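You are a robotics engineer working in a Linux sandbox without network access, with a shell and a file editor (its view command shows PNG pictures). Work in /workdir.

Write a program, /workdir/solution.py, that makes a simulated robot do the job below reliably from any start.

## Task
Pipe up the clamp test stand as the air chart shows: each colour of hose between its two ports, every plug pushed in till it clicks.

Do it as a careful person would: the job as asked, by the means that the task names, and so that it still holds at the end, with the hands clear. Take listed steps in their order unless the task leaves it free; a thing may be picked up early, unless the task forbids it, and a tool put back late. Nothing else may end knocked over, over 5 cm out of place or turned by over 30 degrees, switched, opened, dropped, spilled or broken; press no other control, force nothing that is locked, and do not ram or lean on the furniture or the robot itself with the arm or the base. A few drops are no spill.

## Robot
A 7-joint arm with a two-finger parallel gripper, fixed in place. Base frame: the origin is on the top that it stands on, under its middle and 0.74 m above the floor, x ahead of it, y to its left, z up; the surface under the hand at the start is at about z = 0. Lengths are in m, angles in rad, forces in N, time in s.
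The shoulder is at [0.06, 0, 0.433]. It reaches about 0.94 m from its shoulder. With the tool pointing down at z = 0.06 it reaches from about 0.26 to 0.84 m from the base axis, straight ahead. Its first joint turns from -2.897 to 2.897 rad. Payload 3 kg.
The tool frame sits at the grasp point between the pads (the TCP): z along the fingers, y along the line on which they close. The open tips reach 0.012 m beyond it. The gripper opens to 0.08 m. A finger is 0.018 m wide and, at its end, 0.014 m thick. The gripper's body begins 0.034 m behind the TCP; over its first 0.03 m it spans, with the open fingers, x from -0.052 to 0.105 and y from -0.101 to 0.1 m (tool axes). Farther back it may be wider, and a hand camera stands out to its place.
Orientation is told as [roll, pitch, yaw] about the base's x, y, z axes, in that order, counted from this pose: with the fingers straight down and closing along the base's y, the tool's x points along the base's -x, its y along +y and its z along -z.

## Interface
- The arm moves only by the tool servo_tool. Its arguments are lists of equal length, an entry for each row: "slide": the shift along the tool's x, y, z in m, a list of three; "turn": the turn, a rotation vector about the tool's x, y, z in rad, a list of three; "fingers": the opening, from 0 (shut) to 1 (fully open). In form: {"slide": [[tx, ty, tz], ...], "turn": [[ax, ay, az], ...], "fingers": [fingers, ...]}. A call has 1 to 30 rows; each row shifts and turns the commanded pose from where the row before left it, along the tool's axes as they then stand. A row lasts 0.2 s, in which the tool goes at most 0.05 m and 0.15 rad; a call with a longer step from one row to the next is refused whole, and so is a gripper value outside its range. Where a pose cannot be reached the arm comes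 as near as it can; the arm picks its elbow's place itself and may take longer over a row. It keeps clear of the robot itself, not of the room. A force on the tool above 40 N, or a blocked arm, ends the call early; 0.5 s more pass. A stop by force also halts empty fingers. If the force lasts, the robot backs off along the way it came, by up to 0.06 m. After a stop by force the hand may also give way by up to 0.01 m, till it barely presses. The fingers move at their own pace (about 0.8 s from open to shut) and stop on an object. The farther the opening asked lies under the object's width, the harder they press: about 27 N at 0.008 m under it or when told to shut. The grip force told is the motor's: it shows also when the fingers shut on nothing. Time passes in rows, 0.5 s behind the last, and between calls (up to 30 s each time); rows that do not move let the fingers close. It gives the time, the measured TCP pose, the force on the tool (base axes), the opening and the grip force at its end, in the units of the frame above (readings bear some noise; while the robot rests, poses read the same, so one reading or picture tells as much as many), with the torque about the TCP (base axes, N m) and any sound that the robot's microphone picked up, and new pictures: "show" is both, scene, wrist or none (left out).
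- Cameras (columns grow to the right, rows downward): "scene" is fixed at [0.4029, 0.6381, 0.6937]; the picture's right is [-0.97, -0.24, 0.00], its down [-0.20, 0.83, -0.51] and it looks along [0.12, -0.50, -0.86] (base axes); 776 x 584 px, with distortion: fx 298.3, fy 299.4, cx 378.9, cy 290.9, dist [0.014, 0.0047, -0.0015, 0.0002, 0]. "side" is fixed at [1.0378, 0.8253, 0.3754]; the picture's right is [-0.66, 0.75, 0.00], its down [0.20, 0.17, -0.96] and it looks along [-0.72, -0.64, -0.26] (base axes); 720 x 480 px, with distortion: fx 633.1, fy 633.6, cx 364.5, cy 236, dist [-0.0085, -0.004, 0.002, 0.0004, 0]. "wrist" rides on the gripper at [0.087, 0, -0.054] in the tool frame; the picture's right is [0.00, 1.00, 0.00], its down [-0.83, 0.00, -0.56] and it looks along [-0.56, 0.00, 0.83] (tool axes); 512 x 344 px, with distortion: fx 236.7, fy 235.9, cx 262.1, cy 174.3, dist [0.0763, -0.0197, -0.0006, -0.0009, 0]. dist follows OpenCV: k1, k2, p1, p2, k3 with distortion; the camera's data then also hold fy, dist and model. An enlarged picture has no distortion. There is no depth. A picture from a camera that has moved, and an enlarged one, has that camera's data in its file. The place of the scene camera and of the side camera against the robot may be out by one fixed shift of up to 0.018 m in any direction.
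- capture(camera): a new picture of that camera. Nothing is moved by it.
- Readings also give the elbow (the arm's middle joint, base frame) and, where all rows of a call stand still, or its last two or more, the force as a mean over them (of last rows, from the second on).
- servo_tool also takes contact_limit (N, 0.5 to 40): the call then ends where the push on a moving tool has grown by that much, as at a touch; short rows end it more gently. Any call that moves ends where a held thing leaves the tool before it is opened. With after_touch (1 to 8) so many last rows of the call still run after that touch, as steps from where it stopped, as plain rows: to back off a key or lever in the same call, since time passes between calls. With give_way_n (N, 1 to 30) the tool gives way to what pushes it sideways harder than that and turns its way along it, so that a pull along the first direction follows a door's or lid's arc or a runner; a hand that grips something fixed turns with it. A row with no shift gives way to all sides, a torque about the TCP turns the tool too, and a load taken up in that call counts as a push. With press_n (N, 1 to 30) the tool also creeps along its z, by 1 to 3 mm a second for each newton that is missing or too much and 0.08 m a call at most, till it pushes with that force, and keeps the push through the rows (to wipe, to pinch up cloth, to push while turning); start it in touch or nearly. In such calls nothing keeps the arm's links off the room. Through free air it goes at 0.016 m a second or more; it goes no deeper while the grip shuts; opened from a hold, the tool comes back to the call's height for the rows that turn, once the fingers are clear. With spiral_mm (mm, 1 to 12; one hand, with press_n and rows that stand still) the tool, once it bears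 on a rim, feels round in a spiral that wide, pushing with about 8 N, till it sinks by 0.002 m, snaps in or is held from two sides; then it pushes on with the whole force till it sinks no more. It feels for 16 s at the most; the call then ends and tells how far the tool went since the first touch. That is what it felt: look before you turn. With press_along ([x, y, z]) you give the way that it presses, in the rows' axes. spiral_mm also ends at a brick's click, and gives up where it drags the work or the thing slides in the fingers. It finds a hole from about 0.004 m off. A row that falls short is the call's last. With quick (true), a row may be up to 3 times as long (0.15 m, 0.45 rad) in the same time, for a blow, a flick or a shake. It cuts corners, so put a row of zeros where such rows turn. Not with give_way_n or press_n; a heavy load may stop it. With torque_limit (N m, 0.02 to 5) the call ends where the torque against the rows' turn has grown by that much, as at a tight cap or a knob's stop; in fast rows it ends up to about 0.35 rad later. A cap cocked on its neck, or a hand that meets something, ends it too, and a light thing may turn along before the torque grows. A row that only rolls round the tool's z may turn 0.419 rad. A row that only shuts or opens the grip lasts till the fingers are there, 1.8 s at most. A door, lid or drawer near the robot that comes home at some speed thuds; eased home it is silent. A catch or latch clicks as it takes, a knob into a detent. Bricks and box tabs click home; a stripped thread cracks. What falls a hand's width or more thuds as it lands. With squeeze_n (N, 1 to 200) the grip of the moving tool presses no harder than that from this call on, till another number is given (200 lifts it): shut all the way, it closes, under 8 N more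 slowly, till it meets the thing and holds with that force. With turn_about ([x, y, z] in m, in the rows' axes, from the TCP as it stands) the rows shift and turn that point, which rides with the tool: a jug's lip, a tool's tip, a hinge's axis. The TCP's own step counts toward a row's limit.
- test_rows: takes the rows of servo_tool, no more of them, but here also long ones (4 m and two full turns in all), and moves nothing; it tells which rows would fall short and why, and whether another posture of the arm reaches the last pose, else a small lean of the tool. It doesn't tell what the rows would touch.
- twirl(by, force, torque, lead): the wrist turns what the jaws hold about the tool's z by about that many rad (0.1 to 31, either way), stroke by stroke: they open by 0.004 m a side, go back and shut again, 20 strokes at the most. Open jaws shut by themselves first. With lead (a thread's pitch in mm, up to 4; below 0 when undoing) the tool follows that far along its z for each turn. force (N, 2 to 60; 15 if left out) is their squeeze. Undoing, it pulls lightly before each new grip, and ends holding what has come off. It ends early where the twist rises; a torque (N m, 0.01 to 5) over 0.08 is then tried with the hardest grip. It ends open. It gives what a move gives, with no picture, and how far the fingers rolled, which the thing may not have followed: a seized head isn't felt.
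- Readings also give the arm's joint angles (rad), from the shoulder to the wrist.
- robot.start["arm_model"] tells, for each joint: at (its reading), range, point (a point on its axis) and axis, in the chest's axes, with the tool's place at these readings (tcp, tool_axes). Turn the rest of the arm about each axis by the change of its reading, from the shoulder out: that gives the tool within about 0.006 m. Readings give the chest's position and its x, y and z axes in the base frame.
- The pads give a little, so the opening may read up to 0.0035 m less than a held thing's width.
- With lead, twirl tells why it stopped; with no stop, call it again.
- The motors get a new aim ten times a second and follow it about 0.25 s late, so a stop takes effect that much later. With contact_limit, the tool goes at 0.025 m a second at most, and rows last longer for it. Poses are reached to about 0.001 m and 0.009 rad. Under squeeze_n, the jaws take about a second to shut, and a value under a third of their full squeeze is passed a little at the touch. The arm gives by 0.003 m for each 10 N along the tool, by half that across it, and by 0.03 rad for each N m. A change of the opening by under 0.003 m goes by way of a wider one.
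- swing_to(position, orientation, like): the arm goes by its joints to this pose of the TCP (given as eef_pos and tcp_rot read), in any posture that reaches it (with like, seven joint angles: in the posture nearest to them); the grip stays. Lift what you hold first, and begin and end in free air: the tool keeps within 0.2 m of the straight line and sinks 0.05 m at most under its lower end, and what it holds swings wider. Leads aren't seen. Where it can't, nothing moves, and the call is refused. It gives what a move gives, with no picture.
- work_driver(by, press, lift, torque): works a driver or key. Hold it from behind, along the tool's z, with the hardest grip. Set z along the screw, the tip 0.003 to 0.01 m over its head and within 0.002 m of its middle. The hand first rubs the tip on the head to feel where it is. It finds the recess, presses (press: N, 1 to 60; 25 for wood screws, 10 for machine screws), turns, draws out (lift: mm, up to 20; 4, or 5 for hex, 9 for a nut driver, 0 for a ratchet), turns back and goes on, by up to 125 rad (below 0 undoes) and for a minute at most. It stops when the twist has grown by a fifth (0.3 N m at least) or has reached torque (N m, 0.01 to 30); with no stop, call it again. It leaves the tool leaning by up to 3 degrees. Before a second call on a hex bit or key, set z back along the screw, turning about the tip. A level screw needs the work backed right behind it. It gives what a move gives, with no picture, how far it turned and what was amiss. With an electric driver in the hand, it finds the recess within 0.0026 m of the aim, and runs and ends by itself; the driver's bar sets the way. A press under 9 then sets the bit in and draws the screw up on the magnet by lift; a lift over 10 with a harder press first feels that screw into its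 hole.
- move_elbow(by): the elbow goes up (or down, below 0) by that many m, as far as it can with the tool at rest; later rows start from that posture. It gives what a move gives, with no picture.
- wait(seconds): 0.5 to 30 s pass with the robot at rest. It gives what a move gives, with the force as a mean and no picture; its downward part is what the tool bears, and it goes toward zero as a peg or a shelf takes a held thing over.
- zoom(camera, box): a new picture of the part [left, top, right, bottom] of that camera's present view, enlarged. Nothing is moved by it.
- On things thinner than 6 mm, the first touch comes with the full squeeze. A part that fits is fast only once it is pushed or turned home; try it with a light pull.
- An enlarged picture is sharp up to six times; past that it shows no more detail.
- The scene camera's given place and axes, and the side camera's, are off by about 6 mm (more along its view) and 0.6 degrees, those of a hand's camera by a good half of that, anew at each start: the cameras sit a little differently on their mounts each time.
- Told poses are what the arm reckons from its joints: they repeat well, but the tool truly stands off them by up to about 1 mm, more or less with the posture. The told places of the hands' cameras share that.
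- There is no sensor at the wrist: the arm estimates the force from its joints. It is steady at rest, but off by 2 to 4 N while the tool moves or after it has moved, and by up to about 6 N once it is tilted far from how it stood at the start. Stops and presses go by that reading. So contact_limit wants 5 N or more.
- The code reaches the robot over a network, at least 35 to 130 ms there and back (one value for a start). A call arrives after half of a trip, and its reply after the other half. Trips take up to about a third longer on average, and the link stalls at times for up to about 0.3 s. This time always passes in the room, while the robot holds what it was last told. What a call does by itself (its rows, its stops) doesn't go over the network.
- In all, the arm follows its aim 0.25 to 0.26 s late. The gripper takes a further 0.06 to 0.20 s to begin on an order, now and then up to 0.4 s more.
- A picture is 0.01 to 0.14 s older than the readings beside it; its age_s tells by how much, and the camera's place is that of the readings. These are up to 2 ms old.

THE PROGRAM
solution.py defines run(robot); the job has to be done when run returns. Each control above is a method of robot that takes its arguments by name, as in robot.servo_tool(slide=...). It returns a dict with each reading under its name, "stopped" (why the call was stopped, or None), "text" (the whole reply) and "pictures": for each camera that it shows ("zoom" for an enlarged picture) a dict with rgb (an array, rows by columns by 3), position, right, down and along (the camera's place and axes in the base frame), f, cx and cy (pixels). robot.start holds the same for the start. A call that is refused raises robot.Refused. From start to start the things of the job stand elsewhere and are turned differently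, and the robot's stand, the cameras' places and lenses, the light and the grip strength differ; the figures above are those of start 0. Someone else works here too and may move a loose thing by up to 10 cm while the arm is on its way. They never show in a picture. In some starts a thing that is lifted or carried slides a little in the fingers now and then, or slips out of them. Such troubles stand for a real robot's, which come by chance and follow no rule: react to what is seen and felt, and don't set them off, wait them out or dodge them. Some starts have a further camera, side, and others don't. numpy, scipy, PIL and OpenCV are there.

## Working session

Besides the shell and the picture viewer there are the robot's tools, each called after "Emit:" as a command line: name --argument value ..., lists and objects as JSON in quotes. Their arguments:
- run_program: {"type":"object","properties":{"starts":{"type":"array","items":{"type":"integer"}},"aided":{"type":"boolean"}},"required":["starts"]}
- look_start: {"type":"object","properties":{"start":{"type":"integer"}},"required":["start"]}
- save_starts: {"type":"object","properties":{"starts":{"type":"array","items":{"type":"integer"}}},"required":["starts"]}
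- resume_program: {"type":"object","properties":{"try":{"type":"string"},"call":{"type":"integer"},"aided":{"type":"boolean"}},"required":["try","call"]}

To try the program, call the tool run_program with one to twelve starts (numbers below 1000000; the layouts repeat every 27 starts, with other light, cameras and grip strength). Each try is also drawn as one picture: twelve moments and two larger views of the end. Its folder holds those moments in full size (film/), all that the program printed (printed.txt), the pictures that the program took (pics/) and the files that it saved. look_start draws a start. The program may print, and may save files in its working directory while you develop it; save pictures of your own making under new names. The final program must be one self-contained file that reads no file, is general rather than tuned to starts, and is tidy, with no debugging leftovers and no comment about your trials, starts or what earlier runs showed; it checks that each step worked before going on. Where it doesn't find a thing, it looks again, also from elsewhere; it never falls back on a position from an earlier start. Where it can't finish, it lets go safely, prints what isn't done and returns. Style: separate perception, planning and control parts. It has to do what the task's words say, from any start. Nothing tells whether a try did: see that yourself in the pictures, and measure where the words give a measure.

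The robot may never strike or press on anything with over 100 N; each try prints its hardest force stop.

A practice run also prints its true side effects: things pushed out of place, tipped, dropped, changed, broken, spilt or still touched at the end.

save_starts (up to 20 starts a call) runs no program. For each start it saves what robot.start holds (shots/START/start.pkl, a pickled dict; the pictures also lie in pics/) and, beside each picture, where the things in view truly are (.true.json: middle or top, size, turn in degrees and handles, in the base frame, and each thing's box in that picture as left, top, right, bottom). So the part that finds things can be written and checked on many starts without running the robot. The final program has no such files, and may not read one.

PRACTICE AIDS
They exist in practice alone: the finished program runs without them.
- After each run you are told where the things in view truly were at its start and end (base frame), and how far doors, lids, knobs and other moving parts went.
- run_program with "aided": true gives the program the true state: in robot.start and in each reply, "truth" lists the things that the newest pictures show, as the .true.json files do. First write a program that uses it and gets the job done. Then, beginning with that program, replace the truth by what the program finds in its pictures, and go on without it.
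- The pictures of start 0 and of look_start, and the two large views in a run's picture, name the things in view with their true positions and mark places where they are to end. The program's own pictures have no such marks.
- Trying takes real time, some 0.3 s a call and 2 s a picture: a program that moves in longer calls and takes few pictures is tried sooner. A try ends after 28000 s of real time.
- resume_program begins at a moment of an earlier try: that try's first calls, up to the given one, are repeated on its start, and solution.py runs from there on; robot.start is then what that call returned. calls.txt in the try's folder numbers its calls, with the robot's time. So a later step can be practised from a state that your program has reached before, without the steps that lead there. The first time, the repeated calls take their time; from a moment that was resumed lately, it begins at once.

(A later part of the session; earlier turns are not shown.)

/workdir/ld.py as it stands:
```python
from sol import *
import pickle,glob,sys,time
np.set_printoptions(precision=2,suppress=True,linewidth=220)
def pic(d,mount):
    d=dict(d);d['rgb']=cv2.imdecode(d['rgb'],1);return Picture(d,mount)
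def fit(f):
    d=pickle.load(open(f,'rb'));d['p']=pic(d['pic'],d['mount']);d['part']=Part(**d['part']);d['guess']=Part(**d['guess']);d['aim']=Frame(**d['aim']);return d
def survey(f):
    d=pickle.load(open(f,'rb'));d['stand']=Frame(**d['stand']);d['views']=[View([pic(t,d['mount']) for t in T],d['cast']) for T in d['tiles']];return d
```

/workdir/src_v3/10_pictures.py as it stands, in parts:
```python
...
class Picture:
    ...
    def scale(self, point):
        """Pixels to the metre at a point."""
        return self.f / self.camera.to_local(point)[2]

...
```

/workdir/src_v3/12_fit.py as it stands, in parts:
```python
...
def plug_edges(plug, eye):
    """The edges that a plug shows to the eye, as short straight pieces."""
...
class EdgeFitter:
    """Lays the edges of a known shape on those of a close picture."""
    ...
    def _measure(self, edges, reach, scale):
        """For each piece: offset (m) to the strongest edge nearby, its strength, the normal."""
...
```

```bash
cd /workdir && cp -r src src_v3 && cat > t16.py <<'E'
from ld import *
# agreement of the stem's pieces in saved fits
rows=[]
for f in sorted(glob.glob('runs/018_start33/f*.pkl')+glob.glob('runs/018_start57/f*.pkl')+glob.glob('runs/018_start82/f*.pkl')):
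    d=fit(f)
    if d['kind']!='plug_edges': continue
    E=EdgeFitter(d['p'],plug_edges);e=plug_edges(d['part'],d['p'].eye)
    o,s,n=E._measure(e,.0003,d['p'].scale(d['part'].centre));a=s/(1+(o/.00012)**4)
    rows.append((f[9:],bool(d['holding']),d['q'],a[:8].mean(),a[:6].mean()))
for r in rows:
    if r[3]<.45 or r[2]<.5: print('%s %d q%.2f stem %.2f %.2f'%r)
print(len(rows),np.percentile([r[3] for r in rows],[10,25,50,75]))
E
python t16.py
```

```text
start33/f010.pkl 1 q0.36 stem 0.23 0.30
start33/f011.pkl 1 q0.43 stem 0.35 0.37
start33/f013.pkl 1 q0.40 stem 0.48 0.40
start33/f016.pkl 1 q0.37 stem 0.38 0.38
start33/f017.pkl 1 q0.42 stem 0.51 0.35
start33/f019.pkl 1 q0.38 stem 0.37 0.34
start33/f020.pkl 1 q0.43 stem 0.49 0.47
start33/f022.pkl 1 q0.36 stem 0.47 0.60
start33/f023.pkl 1 q0.44 stem 0.40 0.41
start33/f026.pkl 1 q0.29 stem 0.28 0.33
start33/f029.pkl 1 q0.38 stem 0.65 0.69
start33/f038.pkl 1 q0.41 stem 0.69 0.61
start33/f058.pkl 1 q0.68 stem 0.40 0.51
start57/f004.pkl 1 q0.64 stem 0.34 0.39
start57/f014.pkl 1 q0.47 stem 0.68 0.81
start57/f025.pkl 1 q0.29 stem 0.43 0.57
start57/f031.pkl 1 q0.48 stem 0.53 0.54
start57/f085.pkl 1 q0.42 stem 0.40 0.53
start57/f094.pkl 1 q0.44 stem 0.43 0.55
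start57/f097.pkl 0 q0.62 stem 0.43 0.29
start57/f106.pkl 1 q0.27 stem 0.34 0.45
start57/f109.pkl 1 q0.49 stem 0.40 0.50
start57/f110.pkl 1 q0.51 stem 0.39 0.49
start57/f121.pkl 1 q0.35 stem 0.32 0.38
start57/f124.pkl 1 q0.43 stem 0.58 0.64
start57/f127.pkl 1 q0.37 stem 0.58 0.53
start82/f008.pkl 1 q0.56 stem 0.29 0.27
start82/f010.pkl 1 q0.30 stem 0.61 0.75
start82/f034.pkl 1 q0.33 stem 0.55 0.54
start82/f055.pkl 1 q0.37 stem 0.61 0.53
start82/f061.pkl 1 q0.37 stem 0.74 0.81
216 [0.47 0.6  0.72 0.94]
```

```bash
cd /workdir && ls && wc -l src/* && cat src/00_head.py && cat build.sh && cat tails/debug.py
```

```text
base.py
build.sh
c1.py
c2.py
e1.py
ed.py
ev.py
k1.py
k10.py
k2.py
k3.py
k4.py
k5.py
k6.py
k7.py
k8.py
k9.py
ld.py
m1.py
m2.py
m3.py
m4.py
m5.py
m6.py
pics
runs
s1.py
sh.py
sheet.py
shots
show.py
sol.py
solution.py
src
src_v1
src_v2
src_v3
start0
t1.py
t10.py
t11.py
t12.py
t13.py
t14.py
t15.py
t16.py
t2.py
t3.py
t4.py
t5.py
t6.py
t7.py
t8.py
t9.py
tails
v
viz.py
  169 src/00_head.py
  134 src/10_pictures.py
  177 src/12_fit.py
  260 src/14_scene.py
  169 src/20_reach.py
  348 src/22_plan.py
  124 src/30_arm.py
  280 src/32_job.py
 1661 total
"""Pipe up the clamp test stand as its air chart shows.

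The plugs lie flat and the ports face up.  So a plug is taken with the hand
leaning 45 degrees over its hose and put in with the hand leaning 45 degrees
the other way; in both poses the hand camera sees the plug from the side.

Parts: known shapes, perception, planning, control.  Units are m, N and, for
the hand's heading and lean, degrees.
"""
import itertools
from contextlib import suppress
from dataclasses import dataclass, replace
from functools import lru_cache

import cv2
import numpy as np
from scipy import ndimage
from scipy.optimize import least_squares, linear_sum_assignment
from scipy.sparse.csgraph import connected_components, dijkstra, minimum_spanning_tree
from scipy.spatial import cKDTree
from scipy.spatial.transform import Rotation

# =============================================================================
# Known shapes.  The stand's frame lies on the bench under the middle valve
# port, x along the row of valve ports and y toward the bench's front edge.
# =============================================================================

UP = np.array([0.0, 0.0, 1.0])
COLOURS = ("red", "blue", "black", "green", "yellow")

PORTS = {
    "valve SUPPLY": (0.084, 0.0, 0.0585),
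    "valve GRIP": (0.042, 0.0, 0.0585),
    "valve FREE": (0.0, 0.0, 0.0585),
    "valve LIFT": (-0.042, 0.0, 0.0585),
    "valve DROP": (-0.084, 0.0, 0.0585),
    "regulator AIR": (0.212, 0.006, 0.0585),
    "clamp CLOSE": (0.143, -0.086, 0.0705),
    "clamp OPEN": (0.232, -0.086, 0.0705),
    "pin unit UP": (-0.153, -0.061, 0.0705),
    "pin unit DOWN": (-0.242, -0.061, 0.0705),
}
PORT_TOPS = np.array(list(PORTS.values()))
PORT_RADIUS = 0.009
# A hose at one of these ports is in the hand's way at the others.
CROWDS = {"clamp CLOSE": {"clamp OPEN"}, "regulator AIR": {"clamp OPEN", "clamp CLOSE"},
          "pin unit UP": {"pin unit DOWN"}}

# Boxes are (x from, x to, y from, y to, z from, z to).
PLATE = (-0.328, 0.328, -0.116, 0.047, 0.0, 0.010)
FITTINGS = (
    (-0.108, 0.108, -0.018, 0.034, 0.0, 0.042),     # valve block
    (-0.096, 0.054, -0.086, -0.018, 0.0, 0.050),    # solenoids
    (0.192, 0.276, -0.006, 0.038, 0.0, 0.042),      # regulator
    (0.244, 0.276, 0.0, 0.032, 0.0, 0.066),         # its knob
    (0.126, 0.249, -0.099, -0.053, 0.0, 0.054),     # clamp cylinder
    (0.249, 0.290, -0.096, -0.056, 0.0, 0.078),     # clamp head
    (0.270, 0.330, -0.085, -0.067, 0.07, 0.110),    # clamp lever
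    (-0.259, -0.136, -0.073, -0.029, 0.0, 0.054),   # pin unit
    (-0.320, -0.259, -0.063, -0.037, 0.0, 0.045),   # its pin
    (0.276, 0.345, -0.005, 0.024, 0.0, 0.032),      # supply line
    (0.328, 0.360, -0.400, 0.005, 0.0, 0.024),
)
UNDER_LEVER = (0.28, 0.40, -0.20, -0.09, 0.0, 0.11)      # a hose seen here may have slipped under it
ROUND_LEVER = ((0.40, 0.03, 0.18), (0.38, -0.05, 0.28), (0.24, -0.02, 0.34))
BENCH_FRONT = 0.28                  # the bench's edge, in the stand's frame
CHART_FRONT = -0.12                 # the chart's foot stays behind the plate
ELBOW_LIMIT = -0.26                 # farther back, the elbow nears the wall and its lamp
STAND_BULK = (-0.26, 0.33, -0.20, 0.02, 0.0, 0.09)      # all that the wrist has to stay over

# The robot's own mounting, in the base frame.
ROBOT_MOUNT = (
    (-0.24, 0.150, -0.18, 0.236, 0.0, 0.101),       # platform
    (-0.14, 0.135, -0.10, 0.150, 0.0, 0.30),        # foot
    (-0.23, -0.13, 0.09, 0.190, 0.1, 1.0),          # camera pole
)

# A plug, measured from its middle toward its nose.
PLUG_HALF = 0.0225
PLUG_REST = 0.007                   # height of its axis when it lies flat
SHOULDER = 0.0095                   # the face that seats on the port
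COLLAR_AT = -0.015
HEX_RADIUS = 0.00804
HEX_SPAN = (-0.00745, 0.0087)
HOSE_LENGTH = 0.40
HOSE_RADIUS = 0.002

# The hand, in the tool's frame.  Its blocks run between two rectangles (x from, to, y from, to, z).
HAND_CAMERA = np.array([0.087, 0.0, -0.054])
FULL_OPENING = 0.08
ELBOW_RADIUS, WRIST_RADIUS = 0.09, 0.05
WRIST_SPAN = np.array([-0.01, 0.03, 0.07])      # along the sixth joint's axis
HAND_BLOCKS = (
    ((-0.018, 0.018, -0.101, 0.101, -0.034), (-0.028, 0.028, -0.101, 0.101, -0.107)),   # body
    ((-0.052, -0.030, -0.016, 0.016, -0.045), (-0.052, -0.030, -0.016, 0.016, -0.081)),  # cable box
    ((0.094, 0.096, -0.012, 0.012, -0.049), (0.074, 0.108, -0.012, 0.012, -0.066)),     # camera
    ((0.074, 0.108, -0.012, 0.012, -0.066), (0.020, 0.070, -0.012, 0.012, -0.100)),     # its stalk
    ((-0.044, 0.044, -0.044, 0.044, -0.107), (-0.044, 0.044, -0.044, 0.044, -0.160)),   # wrist
)


def unit(v):
    return v / np.linalg.norm(v, axis=-1, keepdims=True)


def rotation(vector):
    return Rotation.from_rotvec(vector).as_matrix()


def heading_vector(degrees):
    a = np.radians(degrees)
    return np.stack([np.cos(a), np.sin(a), np.zeros_like(a)], -1)


def heading_of(v):
    return np.degrees(np.arctan2(v[..., 1], v[..., 0]))


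def box_distance(points, boxes):
    """Distance of points from the nearest of some boxes."""
    x, y, z = np.moveaxis(np.asarray(points), -1, 0).copy()
    return np.sqrt(np.min([(x - x.clip(x0, x1)) ** 2 + (y - y.clip(y0, y1)) ** 2 + (z - z.clip(z0, z1)) ** 2
                           for x0, x1, y0, y1, z0, z1 in boxes], axis=0))


@dataclass
class Frame:
    """A place and three axes (the columns of `axes`)."""
    origin: np.ndarray
    axes: np.ndarray

    def to_base(self, points):
        return np.asarray(points) @ self.axes.T + self.origin

    def to_local(self, points):
        return (np.asarray(points) - self.origin) @ self.axes

    def shifted(self, by):
        return Frame(self.origin + by, self.axes)


@dataclass
class Part:
    """A plug or a port: its middle, its axis and a mark of its roll."""
    centre: np.ndarray
    axis: np.ndarray
    flat: np.ndarray

    def moved(self, step):
        turn = rotation(step[3:])
        return Part(self.centre + step[:3], turn @ self.axis, turn @ self.flat)

    def within(self, frame):
        return Part(frame.to_local(self.centre), self.axis @ frame.axes, self.flat @ frame.axes)

    def carried_by(self, frame):
        return Part(frame.to_base(self.centre), frame.axes @ self.axis, frame.axes @ self.flat)

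    def point(self, along):
        return self.centre + np.multiply.outer(along, self.axis)


def post_distance(points, tops):
    """Distance of points from the nearest of some posts as thick as a port."""
    offset = np.asarray(points)[..., None, :] - tops
    sideways = np.hypot(offset[..., 0], offset[..., 1]) - PORT_RADIUS
    return np.hypot(np.maximum(sideways, 0), np.maximum(offset[..., 2], 0)).min(-1)


#!/bin/bash
cd /workdir; cat src/[0-8]*.py > sol.py; cp sol.py solution.py
for f in "$@"; do cat $f >> solution.py; done


# ---- debug tail
import pickle, time, traceback, os
np.set_printoptions(precision=4, suppress=True, linewidth=250)
_F = open('log.txt', 'w'); _N = [0]; _J = []; _CALLS=[0]
def _log(*a):
    print('%6.1f c%d' % (_J[0].arm.reading['time_s'] if _J else 0, _CALLS[0]), *a, file=_F); _F.flush()
def _pd(p): return dict(rgb=cv2.imencode('.png', p.rgb.astype(np.uint8))[1], f=p.f, cx=p.middle[0], cy=p.middle[1], position=p.told.origin, right=p.told.axes[:, 0], down=p.told.axes[:, 1], along=p.told.axes[:, 2])
def _fmt(x):
    if isinstance(x, Pose): return 'Pose(%s h%.0f l%.1f)' % (x.tip, x.heading, x.lean)
    if isinstance(x, Part): return 'Part(%s %s)' % (x.centre, x.axis.round(3))
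    if isinstance(x, Grasp): return 'Grasp(%.1f %s %s %s tail %.2f)' % (x.cost, x.colour, _fmt(x.pose), 'plug' if x.plug else 'PINCH', x.tail)
    if isinstance(x, tuple): return ' '.join(_fmt(y) for y in x)
    if isinstance(x, (float, np.floating)): return '%.3f' % x
    if isinstance(x, (dict, list, Picture, Frame)) or callable(x): return '.'
    return str(x)
def _wrap(cls, name, before=False):
    f = getattr(cls, name)
    def g(self, *a, **k):
        if before: _log('>', name)
        try: r = f(self, *a, **k)
        except Setback as e:
            _log('!!', name, e); raise
        if not before: _log('<', name, _fmt(a), '->', _fmt(r))
        return r
    setattr(cls, name, g)
for _n in ['take_plug', 'take_hose', 'lay_out', 'set_down', 'let_go', 'draw_out', 'plug_in']: _wrap(Job, _n, True)
for _n in ['sight', 'enter', 'find_landing']: _wrap(Job, _n)
for _n in ['next_grasp', 'first_seat', 'second_seat']: _wrap(Planner, _n)
_move0 = Arm._move
def _move(self, control, goal, **k):
    def c(**k):
        try: r = control(**k)
        except self.robot.Refused as e:
            _log('REFUSED', str(e)[:150], goal.origin, k.get('like') and np.round(k['like'],2)); raise
        _CALLS[0]+=1; self.reading = r; p = self.kinematics.pose_of(self.measured(), self.angles)
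        off=np.linalg.norm(p.tip-goal.origin)
        _log('   ', 'swing' if 'like' in k else 'servo', r['eef_pos'], 'h%.0f l%.0f' % (p.heading, p.lean), 'F', r['ft_force'], 'w', r['grip_width'], ('ELBOW %s'%r['elbow'] if self.kinematics.stand is not None and self.kinematics.stand.to_local(r['elbow'])[1]<-.24 else ''), 'OFF %.3f'%off if off>.012 else '', 'STOP ' + str(r['stopped'])[:110] if r['stopped'] else '', *[l[:110] for l in r['text'].splitlines() if 'heard' in l or 'short' in l or 'reach' in l])
        return r
    return _move0(self, c, goal, **k)
Arm._move = _move
def _truth(tag):
    arm=_J[0].arm
    if 'truth' in arm.robot.start:
        _CALLS[0]+=1; c=_J[0].tried[-1].colour
        for t in arm.robot.capture(camera='scene')['truth']:
            if t['name']==c+' air plug': _log('truth', tag, t['centre'], 'tool', (1000*arm.measured().to_local(t['centre'])).round(1), t.get('yaw'), t.get('tilt'))
_lay0=Job.lay_out
def _lay(self, *a):
    r=_lay0(self, *a); _truth('hang'); return r
Job.lay_out=_lay
_zoom0=Arm._zoom
def _zoom(self,box):
    _CALLS[0]+=1; return _zoom0(self,box)
Arm._zoom=_zoom
_fit0 = EdgeFitter.fit
def _fit(self, guesses, *a):
    part, q = _fit0(self, guesses, *a); p = self.picture; _N[0] += 1; arm = _J[0].arm
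    im = p.rgb.astype(np.uint8)[:, :, ::-1].copy()
    for u, v in p.project(self.edges_of(part, p.eye)):
        m = (u + v) / 2; cv2.line(im, tuple(np.int32((u + m) * 8)), tuple(np.int32((v + m) * 8)), (255, 0, 255), 1, cv2.LINE_AA, 4)
    cv2.putText(im, '%d t%.0f q%.2f' % (_N[0], arm.reading['time_s'], q), (5, 20), 0, .6, (0, 255, 255), 2)
    cv2.imwrite('f%03d.jpg' % _N[0], im)
    h = part.within(arm.aim)
    _log('fit', _N[0], self.edges_of.__name__, 'q%.2f' % q, _fmt(part), 'moved', (part.centre - guesses[0].centre) * 1000, 'tool', (h.centre * 1000).round(1), 'ang %.1f %.1f' % (np.degrees(np.arctan2(h.axis[0], h.axis[2])), np.degrees(h.axis[1])))
    pickle.dump(dict(pic=_pd(p), mount=arm.mount, kind=self.edges_of.__name__, part=vars(part), guess=vars(guesses[len(guesses)//2]), q=q, aim=vars(arm.aim), holding=arm.holding), open('f%03d.pkl' % _N[0], 'wb'))
    return part, q
EdgeFitter.fit = _fit
_T = []; _wide0 = Arm.wide_pictures
def _wide(self, *a):
    _T.append(_wide0(self, *a)); del _T[:-3]; return _T[-1]
Arm.wide_pictures = _wide
_find0 = HoseFinder.find; _S = [0]
def _find(self, views, latched):
    H = _find0(self, views, latched); v = views[-1]; _S[0] += 1
    BGR = dict(red=(0, 0, 255), blue=(255, 80, 0), black=(255, 0, 255), green=(0, 255, 0), yellow=(0, 255, 255))
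    im = v.rgb[:, :, ::-1].astype(np.uint8).copy()
    cv2.putText(im, '%d t%.0f' % (_S[0], _J[0].arm.reading['time_s']), (160, 60), 0, 1.2, (0, 0, 255), 3)
    cv2.imwrite('r%02d.jpg' % _S[0], im)
    for c, h in H.items():
        for p, u in zip(h.points[::2], v.project(h.points[::2])): cv2.circle(im, tuple(np.int32(u)), 1, BGR[c], 1)
        for p in h.plugs:
            a, b = v.project(p.point(np.array([-.015, .0225]))); cv2.arrowedLine(im, tuple(np.int32(a)), tuple(np.int32(b)), (255, 255, 255), 2)
        if len(h.ports)<2: _log('survey', _S[0], c, len(h.points), h.ports or '', h.under or '', *['%s h%.0f t%.0f' % (p.centre.round(3), heading_of(p.axis), np.degrees(np.arcsin(p.axis[2]))) for p in h.plugs])
    cv2.imwrite('s%02d.jpg' % _S[0], im)
    pickle.dump(dict(tiles=[[_pd(p) for p in t] for t in _T], mount=_J[0].arm.mount, stand=vars(self.stand), cast=_J[0].cast, latched=set(_J[0].latched)), open('s%02d.pkl' % _S[0], 'wb'))
    return H
HoseFinder.find = _find
_init0 = Job.__init__
def _init(self, robot):
    _init0(self, robot); _J.append(self)
Job.__init__ = _init
MOST_STEPS = 24
```

```bash
cd /workdir && cat src/22_plan.py
```

```text
# ---- room for the hand ------------------------------------------------------

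def block_surface(near, far, spacing):
    """Points on the faces of a block of the hand."""
    nx, ny, nz = (int(abs(size) / spacing) + 2 for size in (far[1] - far[0], far[3] - far[2], far[4] - near[4]))
    grid = np.array([plane_grid(np.linspace(x0, x1, nx), np.linspace(y0, y1, ny), z)
                     for x0, x1, y0, y1, z in np.linspace(near, far, nz)])
    outside = np.ones(grid.shape[:3], bool)
    outside[1:-1, 1:-1, 1:-1] = False
    return grid[outside]


@lru_cache
def finger_shape(opening):
    """All that the fingers sweep as they close from an opening on a plug."""
    finger = block_surface((-0.009, 0.009, 0.006, opening / 2 + 0.014, 0.012),
                           (-0.011, 0.011, 0.006, opening / 2 + 0.029, -0.034), 0.003)
    return cKDTree(np.concatenate([finger, finger * (1, -1, 1)]))


BODY_SHAPE = cKDTree(np.concatenate([block_surface(*block, 0.006) for block in HAND_BLOCKS]))


class Room:
    """What stands and lies in the way of the hand when it handles one hose."""

    def __init__(self, stand, hoses, colour):
        self.stand = stand
        self.filled = set().union(*(hose.ports for hose in hoses.values()))
        self.strands = np.concatenate([hose.points for other, hose in hoses.items() if other != colour])
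        plugs = [plug.point(np.array([-0.015, -0.005, 0.005, 0.014]))
                 for other, hose in hoses.items() if other != colour for plug in hose.plugs]
        self.plugs = np.reshape(plugs, (-1, 3))

    def _gap(self, points, spared):
        tops = [top + UP * 0.036 * (port in self.filled) for port, top in PORTS.items() if port != spared]
        local = self.stand.to_local(points)
        low = points[:, 2] < 0.125
        gaps = (points[:, 2], 0.9 * (local[:, 1] - CHART_FRONT + 0.45 * local[:, 2]),
                box_distance(local[low], (PLATE,) + FITTINGS), post_distance(local[low], tops),
                box_distance(points, ROBOT_MOUNT) - 0.002)
        return min(gap.min(initial=0.03) for gap in gaps)

    def gaps(self, pose, opening, spared=None):
        """How far the fingers, and the rest of the hand, stay from all fixed things."""
        frame = pose.frame
        return np.array([self._gap(frame.to_base(shape.data), spared)
                         for shape in (finger_shape(opening), BODY_SHAPE)])

    def crowding(self, pose, opening):
        """0 with all other hoses and plugs well clear, 1 or more where the hand would touch one."""
        def overlap(shape, points, radius):
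            gap = shape.query(pose.frame.to_local(points), distance_upper_bound=0.02)[0].min(initial=1.0)
            return np.clip((radius + 0.004 - gap) / 0.004, 0, 1.3)

        fingers = finger_shape(opening)
        return (overlap(fingers, self.strands, HOSE_RADIUS) ** 2 + 0.2 * overlap(BODY_SHAPE, self.strands, 0.004)
                + 2 * overlap(fingers, self.plugs, 0.006) ** 2 + 2 * overlap(BODY_SHAPE, self.plugs, 0.005) ** 2)

    def elbow_room(self, place):
        """Distance from a place to the nearest other hose or plug."""
        return np.linalg.norm(np.concatenate([self.strands, self.plugs]) - place, axis=1).min(initial=1.0)

    def raised_clear(self, pose):
        while np.any(self.gaps(pose, PICK_OPENING) < (0.004, 0.008)) and pose.tip[2] < 0.4:
            pose = pose.shifted(UP * 0.005)
        return pose


# ---- choices ----------------------------------------------------------------

PICK_OPENING = 0.026
PINCH_OPENING = 0.018
RELEASE_OPENING = 0.022
GRIP_BEHIND = 0.008         # the hand holds a plug this far behind its middle
LOOK_HEIGHT = 0.04          # from this far over a grasp, the hand looks and goes straight down
SIGHT_HEIGHT = 0.024        # the same over a port
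WHOLE_LENGTH = HOSE_LENGTH + 2 * PLUG_HALF      # from one plug's tail to the other's nose
HANG_DROP, HANG_BACK = 0.402, 0.055             # where the other nose hangs, from a hand with a plug
TETHER = 0.29               # a free plug is dragged along once it is this far from the other's port
CARRY_HEIGHT = 0.24
PINCH_COST = 4.0


@dataclass
class Grasp:
    """A way to take hold: of a plug, or else of the hose, to draw its end out into the open."""
    cost: float
    colour: str
    pose: Pose
    plug: Part = None
    root: np.ndarray = None     # the end of a pinched hose that stays
    tail: float = 0.0           # the length of the end that is moved
    turn: float = 0.0           # the hand's heading against that end's


def shortfall(value, wanted):
    return np.clip(1 - value / wanted, 0, None) ** 2


def tip_drop(lean):
    """How far the fingers' lowest corner is under the grasp point."""
    return 0.012 * np.cos(np.radians(lean)) + 0.009 * abs(np.sin(np.radians(lean)))


def grasp_pose(plug, heading, lean, rise):
    tilt = np.degrees(np.arcsin(plug.axis[2]))
    above = np.cross(plug.axis, heading_vector(heading + 90.0))
    pose = Pose(plug.point(-GRIP_BEHIND) + rise * above, heading, lean + tilt)
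    return pose.at_height(max(pose.tip[2], tip_drop(pose.lean) + 0.001))


def seat_pose(held, port, heading):
    lean = -np.degrees(np.arctan2(held.axis[0], held.axis[2]))
    return Pose(port + UP * SHOULDER - tool_axes(heading, lean) @ held.centre, heading, lean)


def withdrawn(pose, by):
    return pose.shifted(-by * pose.frame.axes[:, 2])


def windings(heading):
    """The values of a heading that the wrist may be wound to."""
    return [value for value in heading % 360 + np.array([0.0, 360.0]) if value < 470]


def lengths_along(points, start):
    """Length of hose from the point nearest to `start` to each of its points."""
    gaps = np.linalg.norm(points[:, None] - points, axis=2)
    links = np.maximum(gaps * (gaps < 0.012), minimum_spanning_tree(gaps).toarray())
    offsets = np.linalg.norm(points - start, axis=1)
    return dijkstra(links, directed=False, indices=offsets.argmin()) + offsets.min()


def cheapest(grasps):
    return min(grasps, key=lambda grasp: grasp.cost, default=None)


class Planner:
    """Chooses grasps, places and ways for the hoses as they were last seen."""

    def __init__(self, kinematics, stand, hoses):
        self.kinematics, self.stand, self.hoses = kinematics, stand, hoses
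        self.rooms = {colour: Room(stand, hoses, colour) for colour in COLOURS}

    def port(self, name):
        return self.stand.to_base(PORTS[name])

    def _reachable(self, grasps, above=LOOK_HEIGHT):
        """The grasps that the arm can take, dearer near its limits."""
        if not grasps:
            return []
        margins = self.kinematics.solve([grasp.pose for grasp in grasps], above)[1]
        return [replace(grasp, cost=grasp.cost + 2 * shortfall(margin, 0.3) + 8 * shortfall(margin, 0.12))
                for grasp, margin in zip(grasps, margins) if margin > 0.02]

    # ---- what to take -------------------------------------------------------

    def plug_grasps(self, colour, plug):
        room, grasps = self.rooms[colour], []
        for heading, skew, lean, rise in itertools.product(
                windings(heading_of(plug.axis)), (0, -12, 12), (45, 41, 37), (0.009, 0.012)):
            pose = grasp_pose(plug, heading + skew, lean, rise)
            fingers, body = room.gaps(pose, PICK_OPENING)
            if fingers > 0.0003 and body > 0.003:
                cost = (2 * room.crowding(pose, PICK_OPENING) + 4 * shortfall(body, 0.009)
                        + 0.07 * abs(skew) + 0.15 * (45 - lean) + 250 * (rise - 0.009))
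                grasps.append(Grasp(cost, colour, pose, plug))
        return self._reachable(grasps)

    def roots(self, colour):
        """Where the hose is fast, or else both of its ends."""
        hose = self.hoses[colour]
        if hose.ports:
            return [self.port(min(hose.ports)) + UP * (SHOULDER + PLUG_HALF)]
        if len(hose.points) == 0:
            return [self.stand.origin]
        end = hose.points[lengths_along(hose.points, hose.points[0]).argmax()]
        return [end, hose.points[lengths_along(hose.points, end).argmax()]]

    def _whole_length(self, hose, lengths):
        """How far it is from a hose's root to its far nose, given the lengths to its points."""
        for plug in hose.plugs:
            gaps = np.linalg.norm(hose.points - plug.point(-PLUG_HALF), axis=1)
            to_nose = lengths[gaps.argmin()] + gaps.min() + 2 * PLUG_HALF
            if to_nose > lengths.max():
                return to_nose
        return max(WHOLE_LENGTH, min(lengths.max(), 0.44) + 0.035)

    def _pinch_pose(self, colour, place, heading, lean):
        """The fingers as far past a place on the hose as they go without touching anything; or None."""
        nearby = np.reshape([plug.point(COLLAR_AT) for plug in self.hoses[colour].plugs], (-1, 3))
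        for floor in (0.0, PLATE[5], place[2] - HOSE_RADIUS):
            tips = np.clip(floor + 0.0013, place[2] - 0.007, place[2] - 0.0006)
            pose = Pose(place, heading, lean).at_height(tips + tip_drop(lean))
            if (np.all(self.rooms[colour].gaps(pose, PINCH_OPENING) > (0.001, 0.005))
                    and np.all(finger_shape(PINCH_OPENING).query(pose.frame.to_local(nearby))[0] > 0.012)):
                return pose
        return None

    def pinches(self, colour):
        """Ways to take the hose itself, the nearer to a free end the better."""
        room, hose, grasps = self.rooms[colour], self.hoses[colour], []
        for root in self.roots(colour) if len(hose.points) else []:
            lengths = lengths_along(hose.points, root)
            tails = self._whole_length(hose, lengths) - lengths
            for k in np.unique(lengths // 0.015, return_index=True)[1]:
                near = np.linalg.norm(hose.points - hose.points[k], axis=1) < 0.012
                way = unit((lengths[near] - lengths[near].mean()) @ hose.points[near] + 1e-12)
                if near.sum() < 5 or abs(way[2]) > 0.8 or not 0.055 < tails[k] < (0.27 if hose.ports else 0.34):
                    continue
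                for turn, lean in itertools.product((-30, 0, 30, 150, 180, 210), (0, 25)):
                    pose = self._pinch_pose(colour, hose.points[near].mean(0),
                                            nearest_turn(heading_of(way) + turn, 275), lean)
                    if pose:
                        cost = (PINCH_COST + 10 * abs(tails[k] - 0.07) + 3 * room.crowding(pose, PINCH_OPENING)
                                + 0.02 * lean + 0.5 * (turn % 180 > 0) + 1.0 * (turn < 90))
                        grasps.append(Grasp(cost, colour, pose, None, root, tails[k], turn))
        return self._reachable(grasps)

    def next_grasp(self, piping, tried):
        """The best grasp to go on with, shunning those `tried` in vain; None if there is none.

        A hose that is begun is finished first, and upper hoses go before lower ones.
        """
        counts = {colour: len(hose.ports) for colour, hose in self.hoses.items()}
        empty = set(PORTS) - self.rooms[COLOURS[0]].filled
        delays = {colour: 0 for colour in COLOURS if counts[colour] == 1}
        for colour in [colour for colour in COLOURS if counts[colour] == 0]:
            delays[colour] = (10 + 2 * sum(counts[other] == 0 for other in self.hoses[colour].under)
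                              + 15 * sum(len(CROWDS.get(port, set()) & empty) for port in piping[colour]))

        def weighed(grasp):
            alike = [other for other in tried
                     if other.colour == grasp.colour and (other.plug is None) == (grasp.plug is None)]
            vain = sum(0.8 + 1.5 * (np.linalg.norm(other.pose.tip - grasp.pose.tip) < 0.025) for other in alike)
            return replace(grasp, cost=grasp.cost + delays[grasp.colour] + vain)

        grasps = [weighed(grasp) for colour in delays for plug in self.hoses[colour].plugs
                  for grasp in self.plug_grasps(colour, plug)]
        for colour in sorted(delays, key=delays.get):
            if not grasps or cheapest(grasps).cost > PINCH_COST + delays[colour]:
                grasps += map(weighed, self.pinches(colour))
        return cheapest(grasps)

    # ---- where to put it ----------------------------------------------------

    def landings(self, colour, anchor, farthest, near):
        """Ways for a plug to lie on the open bench, easy to take, its hose leading to the anchor."""
        room, grasps = self.rooms[colour], []
        spots = plane_grid(np.r_[-0.30:0.36:0.025], np.r_[0.11:0.215:0.02], PLUG_REST).reshape(-1, 3)
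        for local, bend in itertools.product(spots, (0, -20, 20)):
            place = self.stand.to_base(local)
            slack = farthest - np.linalg.norm((place - anchor)[:2])
            plug = Part(place, heading_vector(heading_of(place - anchor) + bend), UP)
            for heading in windings(heading_of(plug.axis)) if 0 < slack < 0.1 else []:
                pose = grasp_pose(plug, heading, 45, 0.009)
                cost = (3 * shortfall(room.elbow_room(place), 0.045) + 4 * abs(local[1] - 0.16) + 0.05 * abs(bend)
                        + 10 * slack + 5 * abs(local[0] - self.stand.to_local(near)[0]))
                grasps.append(Grasp(cost, colour, pose, plug))
        grasps = self._reachable(grasps)
        for skew in (-18, 18) if grasps else ():
            poses = [replace(grasp.pose, heading=grasp.pose.heading + skew).shifted(-0.015 * grasp.plug.axis)
                     for grasp in grasps]
            for grasp, pose, margin in zip(grasps, poses, self.kinematics.solve(poses)[1]):
                grasp.cost += shortfall(max(margin, 0), 0.2) + shortfall(room.gaps(pose, PICK_OPENING)[1], 0.008)
        return grasps

    def seats(self, colour, held, port):
        """The ways to hold the plug home in the port."""
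        room, seats = self.rooms[colour], []
        for seat in self._reachable([Grasp(0.0, colour, seat_pose(held, self.port(port), heading))
                                     for heading in np.r_[40:200:4.0, 340:490:4.0]], SIGHT_HEIGHT):
            poses = [seat.pose.shifted(UP * -0.002)] + [withdrawn(seat.pose, by) for by in (0.015, 0.03, 0.08)]
            gap = min(room.gaps(pose, RELEASE_OPENING, port).min() for pose in poses)
            if gap > 0.002:
                seat.cost += 5 * shortfall(gap, 0.012) + room.crowding(seat.pose, RELEASE_OPENING)
                seats.append(seat)
        return seats

    def first_seat(self, colour, held, port):
        """For a hose's first plug: its seat, where the other lands, and the pose that hangs it there; or None.

        A hose that is bent double is twisted by twice the angle that its bend is swung round,
        so the hand hangs it with the heading that makes up for this.
        """
        options = []
        for seat, landing in itertools.product(self.seats(colour, held, port),
                                               self.landings(colour, self.port(port), TETHER, self.stand.origin)):
            swing = (heading_of(landing.plug.centre - self.port(port)) - seat.pose.heading) % 360 - 180
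            heading = seat.pose.heading + 2 * swing
            over = self.aloft(landing.plug.point(PLUG_HALF), heading, HANG_DROP)
            cost = seat.cost + landing.cost + abs(over.heading - heading) / 100 + 3 * shortfall(180 - abs(swing), 60)
            options.append((cost, seat.pose, landing.plug, over.shifted(HANG_BACK * heading_vector(over.heading))))
        return min(options, key=lambda option: option[0])[1:] if options else None

    def second_seat(self, colour, held, port, start):
        """The seat of a hose's second plug, the hand not across the hose nor twisting it much; or None."""
        root = self.roots(colour)[0]
        before = heading_of(start.tip - root)
        after = nearest_turn(heading_of(self.port(port) - root), before)
        seats = self.seats(colour, held, port)
        for seat in seats:
            seat.cost += (abs(seat.pose.heading - start.heading - 2 * (after - before)) / 200
                          + 4 * shortfall(180 - abs(nearest_turn(seat.pose.heading, after) - after), 100))
        return cheapest(seats).pose if seats else None

    # ---- by which way -------------------------------------------------------

    def aloft(self, place, heading, height):
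        """An easy pose with the fingers down, over the bench before the stand and near a place."""
        local = self.stand.to_local(place)
        tip = self.stand.to_base([local[0], np.clip(local[1], 0.07, 0.21), height])
        shoulder = self.kinematics.points[0]
        span = np.array([0.34 if height < 0.4 else 0.28, 0.68])
        tip[0] = np.clip(tip[0], *(shoulder[0] + np.sqrt(np.maximum(span ** 2 - tip[1] ** 2, 0.01))))
        side = heading_of(tip - shoulder)
        return Pose(tip, np.clip(heading, side + 80, side + 370), 0.0)

    def way_to_port(self, colour, start, seat):
        """Poses by which a hose's second plug is carried; the wrist is wound with the fingers down."""
        way = [start.at_height(0.3)]
        if np.sum(box_distance(self.stand.to_local(self.hoses[colour].points), [UNDER_LEVER]) == 0) > 3:
            way = [start.at_height(0.16)] + [Pose(self.stand.to_base(place), start.heading, 0.0) for place in ROUND_LEVER]
        for share in (0.25, 0.75) if abs(seat.heading - start.heading) > 120 else (0.5,):
            between = start.toward(seat, share)
            way.append(self.aloft(between.tip, between.heading, CARRY_HEIGHT))
        return [tethered(pose, self.roots(colour)[0], 0.31) for pose in way]

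    def way_to_draw_out(self, grasp, landing):
        """Poses by which a pinched hose's end is lifted, hung over the landing place and laid down."""
        begun = bool(self.hoses[grasp.colour].ports)
        height = max(grasp.tail + 0.04, 0.14)
        heading = nearest_turn(landing.pose.heading + grasp.turn, grasp.pose.heading)
        over = self.aloft(landing.plug.point(PLUG_HALF), heading, height)
        low = replace(over, tip=landing.plug.point(PLUG_HALF - grasp.tail) + UP * 0.023)
        lifted = self.aloft(grasp.pose.tip, grasp.pose.heading, max(height, 0.2 * begun))
        way = [grasp.pose.shifted(UP * 0.08), lifted, over, low]
        if begun:
            way[1:] = [tethered(pose, grasp.root, 0.9 * (WHOLE_LENGTH - grasp.tail) - 0.03) for pose in way[1:]]
        return way[:1] + [self.rooms[grasp.colour].raised_clear(pose) for pose in way[1:]]


def tethered(pose, root, reach):
    offset = pose.tip - root
    return replace(pose, tip=root + offset * min(1, reach / np.linalg.norm(offset)))
```

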